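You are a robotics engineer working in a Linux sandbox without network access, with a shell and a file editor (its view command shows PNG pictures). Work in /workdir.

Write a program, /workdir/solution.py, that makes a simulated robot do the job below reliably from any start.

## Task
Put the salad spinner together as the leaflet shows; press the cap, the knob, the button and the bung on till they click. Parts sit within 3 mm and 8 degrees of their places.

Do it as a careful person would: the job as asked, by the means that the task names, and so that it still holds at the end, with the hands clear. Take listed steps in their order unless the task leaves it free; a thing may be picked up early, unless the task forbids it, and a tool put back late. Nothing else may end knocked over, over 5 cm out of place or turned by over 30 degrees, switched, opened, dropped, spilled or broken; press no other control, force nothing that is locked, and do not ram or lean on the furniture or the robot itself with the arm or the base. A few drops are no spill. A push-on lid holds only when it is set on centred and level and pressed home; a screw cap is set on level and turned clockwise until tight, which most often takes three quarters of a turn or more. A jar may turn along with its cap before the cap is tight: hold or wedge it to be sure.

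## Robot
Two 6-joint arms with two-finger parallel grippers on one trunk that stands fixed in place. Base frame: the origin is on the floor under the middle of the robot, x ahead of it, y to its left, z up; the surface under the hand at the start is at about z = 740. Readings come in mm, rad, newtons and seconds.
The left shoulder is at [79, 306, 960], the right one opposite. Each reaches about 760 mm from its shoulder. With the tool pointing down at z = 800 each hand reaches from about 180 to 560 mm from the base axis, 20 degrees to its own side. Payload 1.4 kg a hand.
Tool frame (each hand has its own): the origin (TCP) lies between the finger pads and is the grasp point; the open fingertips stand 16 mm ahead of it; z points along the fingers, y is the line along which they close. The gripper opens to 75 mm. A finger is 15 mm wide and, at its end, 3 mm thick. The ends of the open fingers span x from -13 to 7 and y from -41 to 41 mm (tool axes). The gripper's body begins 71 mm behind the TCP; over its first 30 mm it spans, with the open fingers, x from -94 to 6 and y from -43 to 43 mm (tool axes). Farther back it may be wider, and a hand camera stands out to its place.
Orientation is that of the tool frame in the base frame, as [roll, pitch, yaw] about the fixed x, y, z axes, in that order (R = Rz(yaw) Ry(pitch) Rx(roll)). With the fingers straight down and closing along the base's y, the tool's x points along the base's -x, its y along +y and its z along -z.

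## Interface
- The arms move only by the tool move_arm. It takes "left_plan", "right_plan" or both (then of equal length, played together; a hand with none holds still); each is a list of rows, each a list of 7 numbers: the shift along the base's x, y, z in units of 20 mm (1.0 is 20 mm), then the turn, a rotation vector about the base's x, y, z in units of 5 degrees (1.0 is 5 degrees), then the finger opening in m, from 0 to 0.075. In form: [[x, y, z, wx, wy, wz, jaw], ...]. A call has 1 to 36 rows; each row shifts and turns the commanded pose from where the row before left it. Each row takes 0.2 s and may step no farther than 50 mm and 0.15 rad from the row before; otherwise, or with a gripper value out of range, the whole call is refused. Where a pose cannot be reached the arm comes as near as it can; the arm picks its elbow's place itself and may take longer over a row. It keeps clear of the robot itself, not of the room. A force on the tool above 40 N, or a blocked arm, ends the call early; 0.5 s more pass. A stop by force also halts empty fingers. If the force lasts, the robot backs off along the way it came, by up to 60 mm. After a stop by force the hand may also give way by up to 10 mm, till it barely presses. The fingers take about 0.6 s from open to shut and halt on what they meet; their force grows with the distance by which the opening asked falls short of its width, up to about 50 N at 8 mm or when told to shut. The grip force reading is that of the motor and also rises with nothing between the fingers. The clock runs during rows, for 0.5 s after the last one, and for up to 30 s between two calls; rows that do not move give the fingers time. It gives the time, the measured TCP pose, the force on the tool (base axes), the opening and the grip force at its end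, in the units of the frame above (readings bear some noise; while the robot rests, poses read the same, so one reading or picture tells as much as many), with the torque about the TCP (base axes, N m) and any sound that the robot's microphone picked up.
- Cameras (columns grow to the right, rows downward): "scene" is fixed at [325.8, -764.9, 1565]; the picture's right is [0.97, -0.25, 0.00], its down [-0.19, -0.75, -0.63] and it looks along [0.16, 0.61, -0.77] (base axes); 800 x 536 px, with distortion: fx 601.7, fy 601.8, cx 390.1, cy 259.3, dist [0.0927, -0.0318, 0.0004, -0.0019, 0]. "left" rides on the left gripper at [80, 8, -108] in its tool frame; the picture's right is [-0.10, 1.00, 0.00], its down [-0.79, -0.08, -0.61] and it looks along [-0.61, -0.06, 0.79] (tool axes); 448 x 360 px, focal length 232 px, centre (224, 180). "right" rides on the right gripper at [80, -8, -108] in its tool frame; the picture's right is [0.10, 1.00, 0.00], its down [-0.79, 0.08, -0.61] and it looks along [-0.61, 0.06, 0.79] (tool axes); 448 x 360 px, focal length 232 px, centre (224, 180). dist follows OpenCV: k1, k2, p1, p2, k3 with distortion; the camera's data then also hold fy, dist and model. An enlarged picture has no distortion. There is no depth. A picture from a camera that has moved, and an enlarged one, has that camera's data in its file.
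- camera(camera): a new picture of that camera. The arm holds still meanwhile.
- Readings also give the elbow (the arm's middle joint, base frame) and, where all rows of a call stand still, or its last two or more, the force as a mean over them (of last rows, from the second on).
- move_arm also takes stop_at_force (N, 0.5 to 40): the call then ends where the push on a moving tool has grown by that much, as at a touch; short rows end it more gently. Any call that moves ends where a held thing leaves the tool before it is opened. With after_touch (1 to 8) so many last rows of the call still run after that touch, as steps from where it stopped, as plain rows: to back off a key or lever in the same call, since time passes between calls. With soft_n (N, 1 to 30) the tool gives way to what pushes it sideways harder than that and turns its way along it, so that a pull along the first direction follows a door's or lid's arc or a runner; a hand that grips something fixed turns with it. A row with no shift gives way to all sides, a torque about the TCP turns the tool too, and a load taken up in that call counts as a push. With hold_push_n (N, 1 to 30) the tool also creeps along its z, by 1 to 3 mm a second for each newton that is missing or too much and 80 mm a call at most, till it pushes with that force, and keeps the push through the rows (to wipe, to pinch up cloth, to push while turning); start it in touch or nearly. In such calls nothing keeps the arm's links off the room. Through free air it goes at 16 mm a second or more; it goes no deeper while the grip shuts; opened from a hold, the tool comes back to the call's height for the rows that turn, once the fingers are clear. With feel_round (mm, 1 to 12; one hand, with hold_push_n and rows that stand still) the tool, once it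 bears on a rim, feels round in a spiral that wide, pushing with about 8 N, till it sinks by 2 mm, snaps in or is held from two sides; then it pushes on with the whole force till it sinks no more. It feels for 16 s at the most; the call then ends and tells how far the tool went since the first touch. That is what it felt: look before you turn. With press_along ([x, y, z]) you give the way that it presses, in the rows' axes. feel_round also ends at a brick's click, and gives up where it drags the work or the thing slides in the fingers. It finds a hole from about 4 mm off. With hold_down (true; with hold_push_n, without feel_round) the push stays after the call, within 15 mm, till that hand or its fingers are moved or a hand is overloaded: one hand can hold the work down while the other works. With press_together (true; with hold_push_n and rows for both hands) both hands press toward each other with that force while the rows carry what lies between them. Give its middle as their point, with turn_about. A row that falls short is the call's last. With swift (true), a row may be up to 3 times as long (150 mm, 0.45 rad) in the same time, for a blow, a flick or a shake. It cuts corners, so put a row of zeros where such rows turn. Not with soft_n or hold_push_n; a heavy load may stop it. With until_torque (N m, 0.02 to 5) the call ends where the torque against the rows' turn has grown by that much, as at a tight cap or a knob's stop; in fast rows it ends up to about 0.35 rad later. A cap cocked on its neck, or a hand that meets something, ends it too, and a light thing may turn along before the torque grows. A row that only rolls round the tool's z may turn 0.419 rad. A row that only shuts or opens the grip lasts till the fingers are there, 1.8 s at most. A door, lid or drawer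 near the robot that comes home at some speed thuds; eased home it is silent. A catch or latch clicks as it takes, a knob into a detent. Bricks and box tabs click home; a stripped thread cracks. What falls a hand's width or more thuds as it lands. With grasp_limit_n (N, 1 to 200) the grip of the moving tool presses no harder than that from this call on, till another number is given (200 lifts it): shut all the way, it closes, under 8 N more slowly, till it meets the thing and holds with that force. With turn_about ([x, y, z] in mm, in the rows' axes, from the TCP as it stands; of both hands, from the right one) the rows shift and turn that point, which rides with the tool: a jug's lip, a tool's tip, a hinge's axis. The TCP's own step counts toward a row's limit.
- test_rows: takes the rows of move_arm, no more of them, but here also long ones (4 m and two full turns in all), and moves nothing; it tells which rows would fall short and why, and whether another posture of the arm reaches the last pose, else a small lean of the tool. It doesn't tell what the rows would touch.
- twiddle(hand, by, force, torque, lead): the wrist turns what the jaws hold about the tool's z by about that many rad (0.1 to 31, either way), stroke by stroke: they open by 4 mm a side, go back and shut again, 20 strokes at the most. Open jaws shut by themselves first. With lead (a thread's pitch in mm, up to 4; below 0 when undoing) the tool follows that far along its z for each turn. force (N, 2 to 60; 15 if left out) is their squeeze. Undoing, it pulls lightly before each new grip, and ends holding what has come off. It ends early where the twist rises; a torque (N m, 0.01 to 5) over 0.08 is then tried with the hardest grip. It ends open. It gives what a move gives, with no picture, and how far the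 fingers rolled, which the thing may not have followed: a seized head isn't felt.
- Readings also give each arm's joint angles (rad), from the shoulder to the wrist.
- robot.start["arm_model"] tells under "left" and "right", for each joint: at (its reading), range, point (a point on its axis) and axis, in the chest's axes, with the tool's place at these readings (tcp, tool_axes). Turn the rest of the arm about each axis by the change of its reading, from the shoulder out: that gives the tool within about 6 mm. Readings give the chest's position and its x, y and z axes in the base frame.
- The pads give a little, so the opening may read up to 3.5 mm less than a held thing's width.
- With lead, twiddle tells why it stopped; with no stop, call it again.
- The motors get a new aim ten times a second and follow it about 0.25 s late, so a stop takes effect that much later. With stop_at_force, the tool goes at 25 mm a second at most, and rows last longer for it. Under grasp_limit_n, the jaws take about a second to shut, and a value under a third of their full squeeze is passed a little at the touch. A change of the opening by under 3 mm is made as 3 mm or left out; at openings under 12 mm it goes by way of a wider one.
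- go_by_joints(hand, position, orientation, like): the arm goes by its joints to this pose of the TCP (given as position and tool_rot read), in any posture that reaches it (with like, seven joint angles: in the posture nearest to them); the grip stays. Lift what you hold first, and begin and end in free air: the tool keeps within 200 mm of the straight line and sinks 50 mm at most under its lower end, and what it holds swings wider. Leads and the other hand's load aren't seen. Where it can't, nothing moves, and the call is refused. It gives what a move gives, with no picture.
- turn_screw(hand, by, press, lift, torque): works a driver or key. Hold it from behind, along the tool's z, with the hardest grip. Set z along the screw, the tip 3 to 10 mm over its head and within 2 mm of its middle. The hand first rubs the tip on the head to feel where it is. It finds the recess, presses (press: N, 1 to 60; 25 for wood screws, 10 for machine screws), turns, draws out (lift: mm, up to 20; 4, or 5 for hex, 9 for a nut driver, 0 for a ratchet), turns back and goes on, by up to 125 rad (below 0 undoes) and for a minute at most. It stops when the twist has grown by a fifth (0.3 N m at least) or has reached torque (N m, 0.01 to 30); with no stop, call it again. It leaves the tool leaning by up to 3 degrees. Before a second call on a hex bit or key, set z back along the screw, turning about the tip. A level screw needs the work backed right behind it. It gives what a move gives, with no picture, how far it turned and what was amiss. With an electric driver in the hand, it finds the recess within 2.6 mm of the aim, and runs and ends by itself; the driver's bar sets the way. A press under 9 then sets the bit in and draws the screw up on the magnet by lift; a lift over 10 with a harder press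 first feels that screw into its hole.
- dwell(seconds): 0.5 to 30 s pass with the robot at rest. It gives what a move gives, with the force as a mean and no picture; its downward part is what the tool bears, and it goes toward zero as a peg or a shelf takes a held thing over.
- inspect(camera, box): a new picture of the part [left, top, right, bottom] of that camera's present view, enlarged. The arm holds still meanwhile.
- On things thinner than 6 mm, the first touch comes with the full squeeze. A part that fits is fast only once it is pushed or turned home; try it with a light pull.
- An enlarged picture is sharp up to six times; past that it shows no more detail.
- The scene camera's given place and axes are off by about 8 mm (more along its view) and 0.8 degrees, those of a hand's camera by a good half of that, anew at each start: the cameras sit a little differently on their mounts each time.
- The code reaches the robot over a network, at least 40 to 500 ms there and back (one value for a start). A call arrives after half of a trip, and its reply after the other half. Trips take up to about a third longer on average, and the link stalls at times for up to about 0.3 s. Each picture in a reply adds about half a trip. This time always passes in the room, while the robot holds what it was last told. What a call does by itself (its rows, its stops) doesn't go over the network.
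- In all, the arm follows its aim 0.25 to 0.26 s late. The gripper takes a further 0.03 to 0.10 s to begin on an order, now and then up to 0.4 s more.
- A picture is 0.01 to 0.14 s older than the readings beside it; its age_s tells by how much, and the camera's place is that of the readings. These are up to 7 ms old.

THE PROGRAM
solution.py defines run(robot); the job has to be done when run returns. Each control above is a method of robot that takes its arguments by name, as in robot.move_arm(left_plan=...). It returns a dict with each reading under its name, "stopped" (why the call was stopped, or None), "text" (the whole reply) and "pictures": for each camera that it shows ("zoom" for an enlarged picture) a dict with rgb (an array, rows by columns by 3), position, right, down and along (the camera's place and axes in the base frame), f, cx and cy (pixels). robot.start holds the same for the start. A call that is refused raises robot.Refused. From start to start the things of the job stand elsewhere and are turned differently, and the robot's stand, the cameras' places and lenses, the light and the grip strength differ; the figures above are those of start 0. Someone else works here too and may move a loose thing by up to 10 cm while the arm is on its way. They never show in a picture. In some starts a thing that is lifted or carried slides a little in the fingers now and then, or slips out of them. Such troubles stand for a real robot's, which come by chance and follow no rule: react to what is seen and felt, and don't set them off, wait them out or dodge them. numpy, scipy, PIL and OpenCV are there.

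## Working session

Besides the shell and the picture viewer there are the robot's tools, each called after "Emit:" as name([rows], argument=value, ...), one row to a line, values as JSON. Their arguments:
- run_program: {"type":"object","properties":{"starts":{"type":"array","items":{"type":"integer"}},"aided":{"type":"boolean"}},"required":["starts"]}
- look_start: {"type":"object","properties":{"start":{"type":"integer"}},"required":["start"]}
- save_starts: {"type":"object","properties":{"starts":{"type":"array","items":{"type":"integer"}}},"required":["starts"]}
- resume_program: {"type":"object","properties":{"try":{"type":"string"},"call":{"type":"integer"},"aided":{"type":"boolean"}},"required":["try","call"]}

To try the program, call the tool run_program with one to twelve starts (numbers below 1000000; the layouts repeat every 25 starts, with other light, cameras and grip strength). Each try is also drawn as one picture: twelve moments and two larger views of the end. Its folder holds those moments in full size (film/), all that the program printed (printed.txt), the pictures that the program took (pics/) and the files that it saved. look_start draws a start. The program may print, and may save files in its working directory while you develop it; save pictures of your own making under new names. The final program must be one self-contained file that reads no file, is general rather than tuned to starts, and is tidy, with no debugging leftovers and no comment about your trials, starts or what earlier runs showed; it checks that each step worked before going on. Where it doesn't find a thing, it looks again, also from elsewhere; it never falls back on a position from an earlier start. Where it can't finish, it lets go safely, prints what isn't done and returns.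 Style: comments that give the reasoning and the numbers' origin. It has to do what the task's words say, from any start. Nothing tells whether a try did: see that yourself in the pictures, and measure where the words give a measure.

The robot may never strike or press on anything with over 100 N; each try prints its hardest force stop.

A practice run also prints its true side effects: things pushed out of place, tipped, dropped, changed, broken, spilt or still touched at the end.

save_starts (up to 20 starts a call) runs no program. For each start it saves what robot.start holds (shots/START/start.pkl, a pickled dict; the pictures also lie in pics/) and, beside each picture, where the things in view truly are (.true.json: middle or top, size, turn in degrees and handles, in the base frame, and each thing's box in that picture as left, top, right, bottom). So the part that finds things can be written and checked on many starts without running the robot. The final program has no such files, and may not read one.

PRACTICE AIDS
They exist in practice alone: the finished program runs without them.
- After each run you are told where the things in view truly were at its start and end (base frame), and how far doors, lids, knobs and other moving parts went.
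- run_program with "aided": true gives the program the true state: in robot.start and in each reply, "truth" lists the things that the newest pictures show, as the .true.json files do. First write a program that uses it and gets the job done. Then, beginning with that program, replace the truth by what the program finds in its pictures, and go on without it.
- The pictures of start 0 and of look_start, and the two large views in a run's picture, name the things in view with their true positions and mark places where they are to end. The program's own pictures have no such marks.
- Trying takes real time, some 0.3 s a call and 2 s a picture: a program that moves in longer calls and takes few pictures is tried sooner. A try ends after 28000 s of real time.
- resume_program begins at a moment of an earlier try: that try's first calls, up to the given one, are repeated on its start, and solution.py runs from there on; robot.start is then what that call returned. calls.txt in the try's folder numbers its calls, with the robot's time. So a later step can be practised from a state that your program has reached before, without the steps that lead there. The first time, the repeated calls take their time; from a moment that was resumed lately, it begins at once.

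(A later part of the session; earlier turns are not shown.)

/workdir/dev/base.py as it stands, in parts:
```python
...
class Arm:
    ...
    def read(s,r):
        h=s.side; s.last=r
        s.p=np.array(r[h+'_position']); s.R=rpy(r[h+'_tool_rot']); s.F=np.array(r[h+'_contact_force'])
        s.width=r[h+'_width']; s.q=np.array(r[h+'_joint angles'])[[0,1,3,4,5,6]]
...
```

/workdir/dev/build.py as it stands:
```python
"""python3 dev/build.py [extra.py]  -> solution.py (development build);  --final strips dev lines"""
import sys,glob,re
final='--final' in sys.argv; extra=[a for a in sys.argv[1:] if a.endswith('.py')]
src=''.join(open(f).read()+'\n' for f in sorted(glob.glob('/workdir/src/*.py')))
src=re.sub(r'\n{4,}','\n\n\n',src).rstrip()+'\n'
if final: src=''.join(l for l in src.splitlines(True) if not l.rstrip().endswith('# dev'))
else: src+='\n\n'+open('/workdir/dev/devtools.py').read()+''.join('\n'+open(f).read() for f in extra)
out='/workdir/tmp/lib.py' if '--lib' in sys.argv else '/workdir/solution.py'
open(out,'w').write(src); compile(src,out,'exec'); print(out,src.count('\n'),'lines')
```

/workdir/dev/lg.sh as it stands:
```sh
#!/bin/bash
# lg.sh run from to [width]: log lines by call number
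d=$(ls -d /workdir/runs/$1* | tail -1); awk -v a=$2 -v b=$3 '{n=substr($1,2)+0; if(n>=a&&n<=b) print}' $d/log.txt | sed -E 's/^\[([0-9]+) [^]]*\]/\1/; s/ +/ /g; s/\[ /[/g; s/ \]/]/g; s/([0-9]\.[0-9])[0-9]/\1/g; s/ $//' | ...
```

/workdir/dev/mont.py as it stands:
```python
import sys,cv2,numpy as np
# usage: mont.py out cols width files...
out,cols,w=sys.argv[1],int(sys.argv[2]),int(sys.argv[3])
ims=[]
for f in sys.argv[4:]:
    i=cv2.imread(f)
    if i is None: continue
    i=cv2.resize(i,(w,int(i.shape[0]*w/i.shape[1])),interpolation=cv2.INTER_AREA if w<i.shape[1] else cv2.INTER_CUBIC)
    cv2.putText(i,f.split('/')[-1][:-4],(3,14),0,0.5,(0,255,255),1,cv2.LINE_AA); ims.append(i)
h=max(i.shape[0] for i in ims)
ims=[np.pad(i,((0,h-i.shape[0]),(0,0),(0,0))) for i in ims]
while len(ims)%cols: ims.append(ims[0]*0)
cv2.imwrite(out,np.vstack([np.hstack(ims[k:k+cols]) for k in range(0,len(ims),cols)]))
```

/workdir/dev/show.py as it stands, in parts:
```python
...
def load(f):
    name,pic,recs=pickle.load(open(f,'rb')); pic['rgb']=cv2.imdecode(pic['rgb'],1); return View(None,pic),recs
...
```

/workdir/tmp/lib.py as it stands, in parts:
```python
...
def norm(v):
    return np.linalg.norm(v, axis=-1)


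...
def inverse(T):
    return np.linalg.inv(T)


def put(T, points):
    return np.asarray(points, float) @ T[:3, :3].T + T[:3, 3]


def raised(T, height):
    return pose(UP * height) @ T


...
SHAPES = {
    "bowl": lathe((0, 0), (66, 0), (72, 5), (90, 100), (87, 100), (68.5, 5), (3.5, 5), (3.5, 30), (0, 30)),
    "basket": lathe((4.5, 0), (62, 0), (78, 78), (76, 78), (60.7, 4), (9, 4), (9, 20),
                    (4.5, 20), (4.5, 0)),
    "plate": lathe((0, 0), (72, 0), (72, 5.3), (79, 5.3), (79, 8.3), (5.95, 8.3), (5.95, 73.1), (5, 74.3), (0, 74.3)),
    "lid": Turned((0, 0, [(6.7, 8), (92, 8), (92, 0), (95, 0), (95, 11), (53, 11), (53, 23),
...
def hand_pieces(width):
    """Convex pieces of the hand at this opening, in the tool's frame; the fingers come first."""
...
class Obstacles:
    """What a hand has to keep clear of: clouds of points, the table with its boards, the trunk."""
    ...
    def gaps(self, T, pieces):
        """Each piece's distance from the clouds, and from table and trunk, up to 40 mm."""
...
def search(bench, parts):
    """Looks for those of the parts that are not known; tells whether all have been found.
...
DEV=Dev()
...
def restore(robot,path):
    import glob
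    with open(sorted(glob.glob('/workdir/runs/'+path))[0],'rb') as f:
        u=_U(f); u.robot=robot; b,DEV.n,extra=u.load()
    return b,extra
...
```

```bash
cd /workdir; dev/lg.sh 028_start106 0 2000 150 | grep -E "=====|TROUBLE|hindr|WORK|ENTRY|CAUGHT|SHOVE|heard|stopped|force" | sed -n 12,60p; ls runs/028_start106/ck; cat dev/plantest.py | head -40
```

```text
364 ===== planet right from [520. -175. 758.] t0 lean 15>15 w 14 drop 1.0 cost 2.4/2.4
404 ===== planet left from [364. -138. 757.] t0 lean 30>30 w 14 drop 1.0 cost 0.9/0.9
444 ===== planet left from [281. -261. 756.] t27 lean 39>55 w 14 drop 1.0 cost 4.0/4.0
493 ===== wheel right from [347. -360. 769.] t0 lean 25>25 w 24 drop 1.0 cost 1.2/1.2
543 CAUGHT
550 CAUGHT
565 ===== collar right from [375. -226. 753.] t0 lean 20>20 w 22 drop 2.0 cost 1.6/1.6
572 TROUBLE the collar is not where it was
574 ===== collar right from [340. -303. 753.] t0 lean 20>20 w 22 drop 2.0 cost 1.8/1.8
618 ===== cap left from [322. -197. 756.] t0 lean 25>25 w 24 drop 0.0 cost 1.0/1.0
664 move l 3 [2.8 -2.1 0.5] -> [451.1 -12.4 912.5] F [0.8 -2.6 9.1] w 22.6 59.5 heard: snap
670 ===== knob left from [629. 72. 751.] t83 lean 38>45 w 22.8 drop 0.0 cost 2.8/2.8
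686 move l 34 [-188.2 -114.2 178.0] -> [609.5 78.2 947.3] F [-0.3 -0.8 -1.] w 0.0 38.3 stopped in row 7 (left hand): the held thing left the tool hear
686 TROUBLE the knob slipped out of the fingers
696 SHOVE knob [514.8 89.1 750.7] left [-47.7 31.3 0.] [0.0 -0.6 -0.7] [-0.7 0.4 -0.4] -0.963576825879969
711 ===== knob REST [393.2 175.0 759.4] t90 left from [471. 108. 753.] t88 lean 36>10 w 49.0 drop 0.0 cost 3.6/11.2
720 move l 7 [4.5 6.7 -10.0] -> [464.5 100.2 772.2] F [-1.9 6.5 8.5] w 66.7 0.0 stopped in row 7 (left hand): the force on the tool passed its limit a
720 TROUBLE the left arm was stopped: stopped in row 7 (left hand): the force on the tool passed its limit at 41 N (the readings are from after the st
721 ===== knob REST [393.2 175.0 759.4] t90 left from [472. 108. 752.] t84 lean 45>20 w 49.0 drop 0.0 cost 7.3/14.9
742 ===== knob left from [413. 188. 759.] t86 lean 31>55 w 22.8 drop 0.0 cost 1.4/1.4
811 move l 2 [-0.5 -0.6 -2.3] -> [426.4 -46.6 920.3] F [-5.8 0.9 16.1] w 21.4 60.0 heard: snap stops so far: 1, the hardest at 41 N
820 ===== plunger left from [540. 110. 752.] t0 lean 40>39 w 12 drop 5.0 cost 2.5/2.5
869 ===== button left from [388. 379. 760.] t0 lean 20>17 w 30 drop 0.0 cost 0.5/0.5
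921 ENTRY FAILED
950 move l 1 [0. 0. 0.] -> [456.4 52.7 885.2] F [0. 0.7 5.7] w 28.5 60.2 hold_push_n=5 feel_round=3 stopped in row 1 (left hand): it sank and bears ag
959 ===== bung left from [334. 344. 760.] t0 lean 30>28 w 12.6 drop 0.0 cost 2.2/2.2
975 move l 29 [117.9 -429.3 156.2] -> [343.8 338.7 969.1] F [0. 0.1 -1.2] w 0.0 46.2 stopped in row 8 (left hand): the held thing left the tool heard:
975 TROUBLE the bung slipped out of the fingers
980 ===== bung right from [386. 270. 759.] t0 lean 45>45 w 12.6 drop 0.0 cost 1.5/1.5
1031 ENTRY FAILED
1067 move r 3 [-2.8 0.1 -4.4] -> [455.5 -88.6 876.4] F [-9.4 -5.7 14.1] w 11.2 59.8 heard: snap stops so far: 1, the hardest at 41 N
0054_basket.pkl
0054_room.pkl
0116_on_basket.pkl
0123_plate.pkl
0163_on_plate.pkl
0238_on_plate.pkl
0243_lid.pkl
0302_on_lid.pkl
0313_sun.pkl
0352_on_sun.pkl
0364_planet.pkl
0398_on_planet.pkl
0404_planet.pkl
0439_on_planet.pkl
0444_planet.pkl
0486_on_planet.pkl
0493_wheel.pkl
0532_on_wheel.pkl
0565_collar.pkl
0611_on_collar.pkl
0618_cap.pkl
0659_on_cap.pkl
0670_knob.pkl
0780_on_knob.pkl
0820_plunger.pkl
0863_on_plunger.pkl
0869_button.pkl
0953_on_button.pkl
0959_bung.pkl
1066_on_bung.pkl
import sys,glob
exec(open('/workdir/tmp/lib.py').read()); DEV.quiet=True
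STEPS=[("basket","bowl",(0,0,7),108,(0,4,8)),("plate","basket",(0,0,72.7),35,(0,)),("lid","bowl",(0,0,92),65,(0,)),("sun","lid",(0,0,11),60,(0,15,30))]+[("planet","lid",(*p,11),28,(0,4,8)) for p in PLANET_PINS]+[
("wheel","lid",(0,0,11),60,(0,4)),("collar","wheel",(0,0,33),28,(0,4)),("cap","collar",(0,0,9),20,(0,)),("knob","wheel",(33,0,25),26,(0,)),("plunger","lid",(-73,0,-4),40,(18,)),("button","lid",(-73,0,12),25,(0,)),("bung","lid",(73,0,12),20,(0,))]
class R: pass
def setup(s,rng):
    r=R(); r.start=pickle.load(open(f'/workdir/shots/{s}/start.pkl','rb')); b=Bench(r); tr=[]
    for k in(s,s+25):
        for f in glob.glob(f'/workdir/shots/{k}/pics/*.true.json'): tr+=json.load(open(f))['things']
    seed_from_truth(b,tr)
    for t in tr:
        if t.get('tilt',0)>60 and t['name'] in TRUE:
            p=b.part(TRUE[t['name']]); c=np.array(t['centre'],float); c[2]=max(c[2],751.5); p.local=pose(c)@about(2,rng.uniform(0,6.3))@about(1,np.pi/2)@pose(-p.shape.middle)
    if not b.boards[1].known:
        B=b.boards[0].local; b.boards[1].local=pose((0,556*np.sign(b.part('bowl').pose[1,3]-B[1,3]),0))@B; b.boards[1].known=True
    return b
def lean_of(T): return np.degrees(np.arctan2(-T[2,0],-T[2,2]))
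move=int(sys.argv[1])
for s in map(int,sys.argv[2:]):
    b=setup(s,np.random.default_rng(s)); t0=time.time(); out=[]; done=[]
    bowl=b.part('bowl')
    if move:
        sp=free_spots(bowl,b.obstacles([bowl])); sp=sp[sp[:,2]==740]
        if len(sp):
            x,y,z,room=sp[np.argmin(norm(sp[:,:2]-(380,0))-2*np.minimum(sp[:,3],25))]; out.append(f'bowl {bowl.pose[:2,3]}->{x:.0f},{y:.0f} room{room:.0f};'); bowl.local=pose((x,y,z))
    for kind,par,off,rise,drops in STEPS:
        p=next((p for p in b.parts if p.kind==kind and p not in done)); done.append(p)
        seat=b.part(par).pose@pose(off)
        if not p.known: out.append(kind+'?'); p.local=seat; p.known=True; continue
        txt=kind
        for leg in range(3):
            ob=b.obstacles([p]); st=Station(seat,ob,rise,drops)
            try: c=plan_carry(b.arms,p,st,ob,LEAFLET_YAW.get(kind))
            except Trouble: txt+=' FAIL'; p.local=seat; break
            txt+=f' {c.arm.side[0].upper()}{lean_of(c.grip.holds[0]):.0f}'+(f'd{c.drop:.0f}' if c.drop else '')+f'({c.cost:.0f})'
            p.local=c.target.pose@c.leave@inverse(c.take)
            if c.target is st: break
            txt+='>'
        if kind in LEAFLET_YAW: txt+=f'y{yaw_of(p.pose)/DEG:.0f}'
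        out.append(txt)
```

```bash
cd /workdir; dev/lg.sh 028_start106 711 722 190; cat > tmp/t1.py <<'E'
exec(open('/workdir/tmp/lib.py').read()); DEV.quiet=True
import glob
b,_=restore(object(),'028_start106/ck/*_knob.pkl')
for f in sorted(glob.glob('/workdir/runs/028_start106/v/071[4-9].pkl')):
    cam,pic,recs=pickle.load(open(f,'rb')); r=recs[-1]
    ob=Obstacles([put(T,SHAPES[k].cloud) for k,T,me in r['parts'] if k!='knob'],[inverse(x.pose) for x in b.boards])
    s,T,w,q=r['arms'][0]
    print(f[-8:],cam,T[:3,3],w,[ob.gaps(raised(T,z),hand_pieces(round(w)))[0] for z in (0,-11)])
E
python3 dev/build.py --lib; python3 tmp/t1.py
```

```text
711 clue left knob [466. 130. 772.5] -> knob 1.5 [447.0 105.5 751.9] tilt 88
711 fit left px2.4 knob m0.7 n134 s0.0 ok d [-0.0 0.0 0.0] [0.0 -0.1 0.2]
711 ===== knob REST [393.2 175.0 759.4] t90 left from [471. 108. 753.] t88 lean 36>10 w 49.0 drop 0.0 cost 3.6/11.2
713 move l 13 [-24.0 7.4 -2.6] -> [473.9 110.5 800.9] F [-0.2 0.4 1.3] w 66.7 0.0
714 fit left basket not visible
714 fit left px0.9 bowl m0.7 n89 s2.3 LOOSEALL(m0.6 s5) d [-2.5 0.7 1.4] [-0.7 0.2 -0.0]
714 fit left px0.9 lid m0.6 n78 s8.1 LOOSEALL(m0.3 s3) d [-0.3 -0.3 6.1] [0.9 -0.9 0.0]
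714 fit left plate not visible
714 fit left wheel not visible
716 fit left px4.1 knob m0.8 n182 s12.9 LOOSEALL(m0.4 s10) d [0.6 -3.8 -9.3] [0.6 -4.1 4.0]
716 fit scene px3.5 knob m0.8 n57 s0.1 ok d [0.2 -0.4 0.1] [0. 0.0 0.3]
716 fit left px4.0 knob m0.8 n172 s0.1 ok d [-0.0 -0.0 -0.1] [0.1 -0.0 -0.0]
716 fit scene px3.5 knob m0.8 n61 s0.0 ok d [-0.0 -0. 0.0] [0.0 -0.0 0.1]
717 move l 4 [-5.8 -2.1 -28.7] -> [463.4 106.7 774.] F [-1.9 8.4 9.9] w 67.0 0.6
718 fit left px5.0 knob m0.8 n216 s3.1 ok d [-0.0 -0.3 -1.1] [0.0 -0.1 -0.1]
719 move l 3 [6.3 1.9 -9.2] -> [464.6 102.5 771.4] F [-6.3 16.5 22.4] w 67.0 0.3
720 move l 7 [4.5 6.7 -10.0] -> [464.5 100.2 772.2] F [-1.9 6.5 8.5] w 66.7 0.0 stopped in row 7 (left hand): the force on the tool passed its limit at 41 N (the readings are from after the 
720 TROUBLE the left arm was stopped: stopped in row 7 (left hand): the force on the tool passed its limit at 41 N (the readings are from after the stop); the commanded pose is now the measu
721 move l 6 [-1.5 1.8 33.3] -> [461.9 102. 797.8] F [0.7 -0.6 -1.9] w 66.7 0.0 stops so far: 1, the hardest at 41 N
721 ===== knob REST [393.2 175.0 759.4] t90 left from [472. 108. 752.] t84 lean 45>20 w 49.0 drop 0.0 cost 7.3/14.9
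/workdir/tmp/lib.py 2523 lines
0714.pkl left [474.32 114.78 791.95] 66.7 [array([24.63, 19.38,  9.45,  4.02, 31.95, 40.  , 40.  , 40.  ]), array([23.43, 18.37, 13.75,  3.29, 23.01, 40.  , 40.  , 40.  ])]
0715.pkl left [474.5  116.22 799.11] 66.7 [array([21.25, 20.34,  6.66,  5.06, 36.62, 40.  , 40.  , 40.  ]), array([24.1 , 19.27, 12.42,  3.98, 27.63, 40.  , 40.  , 40.  ])]
0716.pkl scene [474.5  116.32 799.15] 66.7 [array([21.32, 20.43,  6.56,  5.14, 36.74, 40.  , 40.  , 40.  ]), array([24.1 , 19.36, 12.51,  4.07, 27.76, 40.  , 40.  , 40.  ])]
0718.pkl left [464.22 112.41 771.96] 67.0 [array([28.07, 12.84, 12.  ,  0.24, 13.14, 40.  , 40.  , 40.  ]), array([31.22, 13.11, 15.71,  0.94,  4.24, 34.24, 40.  , 40.  ])]
```

```bash
cd /workdir; python3 - <<'E'
import json,glob
n=0
for f in sorted(glob.glob('shots/*/pics/*scene*.true.json')):
    for t in json.load(open(f))['things']:
        if t.get('tilt',0)>20 and n<6: print(f,t); n+=1
E
ls runs/028_start124 | head -20; ls dev; df -h /workdir | tail -1; du -sh runs
```

```text
shots/0/pics/000_scene.true.json {'name': 'crank knob', 'centre': [656.0, 55.0, 754.0], 'size': [23.0, 23.0, 49.0], 'yaw': -27.0, 'tilt': 98, 'foot_top_z': [737.0, 771.0], 'box': [448, 166, 461, 191]}
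shots/1/pics/000_scene.true.json {'name': 'crank knob', 'centre': [638.0, 160.0, 754.0], 'size': [23.0, 23.0, 49.0], 'yaw': -140.0, 'tilt': 99, 'foot_top_z': [735.0, 774.0], 'box': [452, 197, 474, 220]}
shots/10/pics/000_scene.true.json {'name': 'small gear', 'centre': [701.0, -232.0, 750.0], 'size': [20.0, 20.0, 19.0], 'yaw': 87.0, 'tilt': 90, 'foot_top_z': [737.0, 762.0], 'box': [503, 236, 519, 251]}
shots/10/pics/000_scene.true.json {'name': 'crank knob', 'centre': [604.0, 77.0, 759.0], 'size': [23.0, 23.0, 49.0], 'yaw': 162.0, 'tilt': 83, 'foot_top_z': [745.0, 773.0]}
shots/11/pics/000_scene.true.json {'name': 'planet gear', 'centre': [449.0, -228.0, 754.0], 'size': [29.0, 29.0, 19.0], 'yaw': -10.0, 'tilt': 23, 'foot_top_z': [739.0, 770.0], 'box': [515, 306, 538, 328]}
shots/11/pics/000_scene.true.json {'name': 'crank knob', 'centre': [666.0, -55.0, 751.0], 'size': [23.0, 23.0, 49.0], 'yaw': 145.0, 'tilt': 83, 'foot_top_z': [735.0, 766.0], 'box': [379, 201, 398, 232]}
calls.txt
ck
film
film.png
log.txt
pics
printed.txt
solution.py
v
__pycache__
ba.py
base.py
build.py
camfit.py
colours.py
cover.py
cover2.py
data.py
devtools.py
ed.py
errfit.py
errfit2.py
exp1.py
exp2.py
exp3.py
exp4.py
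findtest.py
fingerfit.py
fric.py
fric2.py
fric3.py
fric4.py
fric5.py
fric6.py
indep.py
lg.sh
mont.py
parfit.py
parfit2.py
pathtest.py
plantest.py
plantest2.py
probe_fric.py
probe_fric2.py
probe_fric3.py
roomtest.py
shapes0.py
show.py
swarmtest.py
tomo.py
vis.py
/dev/vda        252G  6.2G   75G   8% /
4.6G	runs
```

```bash
cd /workdir; python3 - <<'E'
import re,glob,numpy as np
rows=[]
for f in glob.glob('runs/02[678]*/log.txt'):
    for l in open(f):
        m=re.search(r'^\[(\d+).*move (\w) (\d+) \[(.*?)\] -> \[(.*?)\] F \[(.*?)\] w ([\d.]+) ([\d.]+)',l)
        if m and float(m[8])<8 and float(m[7])>15:
            F=np.array(m[6].split(),float); rows.append((np.linalg.norm(F),F,f[5:-8],m[1],int(m[3]),m[5]))
a=np.array([r[0] for r in rows]); print(len(a),np.percentile(a,[50,90,99,99.5]))
for r in sorted(rows,key=lambda r:-r[0])[:40]: print(round(r[0],1),*r[1:])
E
```

```text
2004 [ 2.14475979  4.81009353 12.71605872 21.8811513 ]
28.5 [-6.3 16.5 22.4] 028_start106 719 3 464.6 102.5 771.4
27.8 [-3.4  0.1 27.6] 028_start100 191 3  559.9 -333.7  781. 
27.8 [-5.  -1.  27.3] 028_start100 188 3  561.3 -333.2  781.9
27.4 [-6.  -1.5 26.7] 028_start100 189 2  561.7 -333.3  782.2
26.8 [-5.9 -0.8 26.1] 028_start100 187 3  564.3 -333.4  785.6
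26.7 [-3.6 -1.  26.4] 028_start100 190 3  561.6 -333.4  783.4
23.6 [-4.7 -0.1 23.1] 028_start100 186 4  564.5 -333.4  786.5
23.1 [-3.8 -0.7 22.8] 028_start111 206 7  568.8 -386.7  787.7
23.1 [-1.6 -0.3 23. ] 028_start111 207 7  566.3 -386.6  785.7
21.9 [-1.1  0.  21.9] 028_start111 209 3  564.3 -386.8  784.4
21.9 [-5.4 -1.  21.2] 028_start111 205 3  569.5 -386.9  787.9
20.7 [-1.5 -0.4 20.6] 028_start111 208 4  565.4 -386.9  785.6
19.9 [-6.1 -0.2 18.9] 028_start111 204 4  558.5 -386.4  788.7
19.3 [-5.7  0.6 18.4] 027_start98 298 2 592.5 152.7 759.4
18.9 [-4.9 -1.2 18.2] 028_start100 185 4  565.1 -333.5  787.8
17.2 [ 2.2  0.  17.1] 028_start111 210 3  554.5 -389.2  777. 
15.9 [-0.3 -0.1 15.9] 027_start98 297 2 592.8 153.1 760.2
15.5 [-6.5 -0.4 14.1] 027_start98 296 3 593.  153.2 759.7
13.9 [ 2.6  0.6 13.6] 027_start98 295 3 592.7 152.4 761.4
13.1 [-1.9  8.4  9.9] 028_start106 717 4 463.4 106.7 774. 
12.7 [-4.2 -0.3 12. ] 027_start98 294 3 592.7 152.4 761. 
12.7 [-2.1 -0.1 12.5] 028_start100 184 3  560.1 -333.5  789.6
12.7 [ 2.9 -2.3 12.1] 027_start94 423 2  327.  -356.9  790.8
12.2 [ 2.1  2.  11.8] 027_start98 293 3 593.4 152.9 762.7
12.1 [-1.4 -1.2 12. ] 028_start111 203 3  558.2 -385.5  790.4
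11.6 [-4.9 -0.5 10.5] 027_start98 292 2 594.4 153.8 760.7
10.9 [-1.9  6.5  8.5] 028_start106 720 7 464.5 100.2 772.2
9.1 [ 0.9 -0.4  9. ] 028_start111 211 7  555.6 -388.3  778.9
8.2 [-3.9 -0.4  7.2] 027_start98 291 3 594.  153.9 761.3
7.6 [0.6 3.3 6.8] 028_start106 730 3 468.2 113.2 763.4
7.4 [ 3.4 -2.8  6. ] 027_start78 890 2 540.  -48.7 874.8
7.4 [ 6.6  3.1 -1. ] 028_start100 701 3 659.  -27.6 772.3
7.3 [-2.5 -6.8  0.8] 028_start104 757 3 261.7 307.  782.9
7.3 [ 6.7 -2.7 -0.7] 028_start101 804 2 617.2  64.5 777.1
7.2 [-3.8 -6.   1. ] 028_start100 809 3 404.7 284.2 801.7
7.1 [2.1 6.8 0.4] 028_start104 759 3 259.7 305.3 779.6
7.1 [ 6.7  0.5 -2.3] 027_start91 63 2 648.7 368.6 777. 
7.0 [-6.7  2.   0.8] 028_start117 290 17 596.6  28.8 794.6
7.0 [-7.  -0.2 -0.1] 028_start100 93 4 656.6 301.9 779.6
7.0 [-2.3 -0.2  6.6] 027_start94 422 3  327.1 -357.   791.6
```

```bash
cd /workdir; dev/lg.sh 028_start100 172 196 170 | grep -v "not vis"; dev/lg.sh 028_start111 194 214 170 | grep -v "not vis"; dev/lg.sh 027_start98 284 301 170 | grep -v "not vis"
```

```text
174 fit left px1.6 plate m0.8 n233 s1.0 ok d [-0.0 -0.2 1.0] [0.7 -0.1 -0.0]
174 fit scene px2.4 basket m0.9 n82 s0.9 ok d [0.1 -0.1 0.0] [-0.0 -0.4 0.4]
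174 fit scene px2.5 plate m0.8 n184 s0.2 ok d [0.1 0.1 0.0] [0.0 0.0 -0.4]
174 fit right px1.6 plate m0.8 n261 s0.4 ok d [-0.0 -0.1 -0.2] [0.1 -0.0 -0.0]
174 seen at [0.1 0.0 0.6] slant 0.7 doubt 0.3
174 spent {'test_rows': (18, 9), 'move_arm': (75, 131), 'camera': (39, 30), 'inspect': (42, 37)} cpu 29
174 truth [([409.0, -56.0, 862.0], 0, [825.0, 899.0])] [([409.0, -58.0, 790.0], 0, [740.0, 840.0])]
174 ===== lid right from [556. -384. 761.] t0 lean 25>25 w 5 drop 0.0 cost 0.4/0.4
176 move l 28 [-322.1 624.5 86.1] -> [81.8 568. 1008.6] F [-0.7 2.5 0.8] w 19.7 0.1
178 move r 12 [220.0 -182.3 -136.9] -> [559.3 -336.4 813.6] F [-0.4 0.4 0.7] w 23.2 0.0
181 fit right px1.3 lid m0.7 n807 s8.5 ok d [-0.3 3.6 -0.6] [0.0 0.1 0.2]
181 fit scene px2.3 lid m0.8 n521 s0.1 ok d [0.0 0.1 0.1] [0.0 0.0 -0.0]
182 move r 4 [-0.4 5.4 -20.5] -> [558.9 -334. 793.6] F [-1.4 0.2 1.5] w 23.2 0.1
183 fit right px1.4 lid m0.7 n771 s0.1 ok d [0.0 -0.1 0.1] [-0.0 -0.0 0.0]
184 move r 3 [-0.1 -3.3 -8.0] -> [560.1 -333.5 789.6] F [-2.1 -0.1 12.5] w 23.5 0.1
185 move r 4 [-1.3 -0.5 -8.3] -> [565.1 -333.5 787.8] F [-4.9 -1.2 18.2] w 23.5 0.2
186 move r 4 [-9.1 0.1 -6.9] -> [564.5 -333.4 786.5] F [-4.7 -0.1 23.1] w 23.2 0.1
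187 move r 3 [-5.7 -0.3 -4.8] -> [564.3 -333.4 785.6] F [-5.9 -0.8 26.1] w 23.5 0.6
188 move r 3 [-5.7 0.7 -4.0] -> [561.3 -333.2 781.9] F [-5. -1. 27.3] w 23.2 0.1
189 move r 2 [-2.6 -0.5 -0.4] -> [561.7 -333.3 782.2] F [-6. -1.5 26.7] w 23.2 0.2
190 move r 3 [-2.0 -1.7 1.5] -> [561.6 -333.4 783.4] F [-3.6 -1. 26.4] w 23.2 0.1
191 move r 3 [-3.6 -1.2 -3.7] -> [559.9 -333.7 781.] F [-3.4 0.1 27.6] w 23.5 0.2
191 at grasp, off [-1.2 -0.9 0.4 -0.1 0.4 -0.0]
192 move r 2 [0. 0. 0.] -> [558.8 -333.7 777.5] F [-1.8 0. 23.3] w 3.8 49.6
193 move r 6 [1.8 -0.8 25.4] -> [543.7 -336.7 782.9] F [1.3 -0.4 -1.1] w 3.8 49.8
194 fit right px1.5 lid m0.7 n740 s5.1 ok d [3.7 0.9 -1.0] [0.7 -2.8 -0.1]
194 in hand [-1.9 0.2 1.3 -0.1 -2.8 0.2]
196 move r 27 [-149.2 339.6 159.7] -> [378.8 -0.7 937.7] F [3.6 2.6 -0.3] w 3.2 50.1
195 move l 29 [-332.0 623.6 86.1] -> [82.9 569.1 1007.9] F [0.6 2.7 0.9] w 19.8 0.0
197 move r 13 [216.9 -221.2 -131.6] -> [557.4 -387.8 812.2] F [-0.9 -0.1 0.9] w 23.2 0.0
200 fit right px1.4 lid m0.6 n787 s2.8 ok d [-0.2 1.2 -1.7] [0. 0.1 -0.0]
200 fit scene px2.3 lid m0.6 n41 s1.1 ok d [-0.0 0.3 0.2] [-0.0 0. 0.]
201 move r 3 [1.2 3.1 -17.8] -> [557.8 -386.5 793.9] F [0.5 0.2 1.1] w 23.2 0.1
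202 fit right px1.4 lid m0.6 n753 s0.3 ok d [-0.2 0.2 -0.0] [-0.0 -0.0 -0.0]
203 move r 3 [0.4 -0.6 -7.0] -> [558.2 -385.5 790.4] F [-1.4 -1.2 12.] w 23.2 0.1
204 move r 4 [-0.0 -2.9 -8.0] -> [558.5 -386.4 788.7] F [-6.1 -0.2 18.9] w 23.2 0.7
205 move r 3 [-0.1 -0.7 -6.1] -> [569.5 -386.9 787.9] F [-5.4 -1. 21.2] w 23.2 0.5
206 move r 7 [-11.1 0.9 -4.7] -> [568.8 -386.7 787.7] F [-3.8 -0.7 22.8] w 23.2 0.0
207 move r 7 [-9.5 0.4 -3.8] -> [566.3 -386.6 785.7] F [-1.6 -0.3 23.] w 23.2 0.0
208 move r 4 [-7.5 -0.0 -0.8] -> [565.4 -386.9 785.6] F [-1.5 -0.4 20.6] w 23.2 0.0
209 move r 3 [-7. 0.1 -2.7] -> [564.3 -386.8 784.4] F [-1.1 0. 21.9] w 23.2 0.1
210 move r 3 [-5.8 1.1 -1.3] -> [554.5 -389.2 777.] F [2.2 0. 17.1] w 23.2 0.1
211 move r 7 [10.1 0.8 7.6] -> [555.6 -388.3 778.9] F [0.9 -0.4 9.] w 23.2 0.0
211 at grasp, off [3.2 1.8 3.4 0.8 -0.9 0.4]
212 move r 2 [0. 0. 0.] -> [552.9 -388.3 778.8] F [-0.5 1.2 9.7] w 4.7 52.7
213 move r 6 [-5.1 0.8 21.2] -> [529.4 -385.4 785.1] F [1.5 1.1 -0.5] w 4.3 52.8
214 fit right px1.5 lid m0.5 n706 s1.6 LOOSEALL(m0.3 s3) d [-0.9 -0.1 -2.7] [0.6 -5.3 -0.0]
214 in hand [-3.0 0.0 0.4 0.2 -5.4 -0.1]
284 move l 26 [222.9 -65.8 -146.8] -> [590.8 152.6 794.] F [-0.8 -0.7 0.7] w 37.1 0.1
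287 fit left px6.1 sun m0.8 n250 s1.7 ok d [0.2 1.3 -1.7] [-2.8 -1.2 -0.2]
287 fit scene px3.4 sun m0.8 n78 s0.6 ok d [-0.0 -0.5 -0.0] [0.4 -0.3 -0.6]
288 move l 4 [1.9 1.1 -23.0] -> [593.4 152.7 770.3] F [-1.7 0.1 1.6] w 37.1 0.0
289 fit left px7.7 sun m0.7 n318 s2.0 ok d [0.2 0.7 -0.9] [-0.1 -0.5 0.1]
290 move l 3 [0.6 1.6 -8.7] -> [594.6 154.5 762.] F [-2.3 0. 1.7] w 37.1 0.0
291 move l 3 [-1.4 1.5 -6.1] -> [594. 153.9 761.3] F [-3.9 -0.4 7.2] w 37.1 0.0
292 move l 2 [-0.3 -0.0 -2.6] -> [594.4 153.8 760.7] F [-4.9 -0.5 10.5] w 37.1 0.4
293 move l 3 [0.1 -0.0 0.4] -> [593.4 152.9 762.7] F [2.1 2. 11.8] w 37.1 0.1
294 move l 3 [-3.2 1.1 -5.5] -> [592.7 152.4 761.] F [-4.2 -0.3 12.] w 37.1 0.1
295 move l 3 [3.6 1.0 -0.1] -> [592.7 152.4 761.4] F [2.6 0.6 13.6] w 37.1 0.1
296 move l 3 [0.7 1.1 -4.3] -> [593. 153.2 759.7] F [-6.5 -0.4 14.1] w 37.4 0.9
297 move l 2 [1.1 0.2 0.5] -> [592.8 153.1 760.2] F [-0.3 -0.1 15.9] w 37.1 0.1
298 move l 2 [0.5 0.2 -3.0] -> [592.5 152.7 759.4] F [-5.7 0.6 18.4] w 37.4 0.5
298 at grasp, off [0.8 0.5 -1.2 0.2 0.0 0.0]
299 move l 2 [0. 0. 0.] -> [585.8 152.7 756.8] F [-5.3 0. 19.1] w 16.5 57.2
300 move l 6 [-3.6 -0.2 23.5] -> [590.5 156.9 762.] F [4. 0.5 -1.7] w 16.5 57.8
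301 fit left px6.1 sun m0.5 n192 s7.1 ok d [-0.7 -3.1 1.2] [-6.3 -0.2 -1.3]
301 in hand [1.9 0.6 1.5 -0.3 6.3 0.4]
```

```bash
cd /workdir; ls runs/028_start100/v | grep -E "^01(8|9)" | grep jpg | tr '\n' ' '; python3 dev/mont.py tmp/m.png 2 700 runs/028_start100/v/0180r.jpg runs/028_start100/v/0183r.jpg runs/028_start111/v/0202r.jpg runs/028_start111/v/0200s.jpg
```

```text
0180r.jpg 0181s.jpg 0183r.jpg 0194r.jpg 0197r.jpg 0198s.jpg 0199r.jpg 
```

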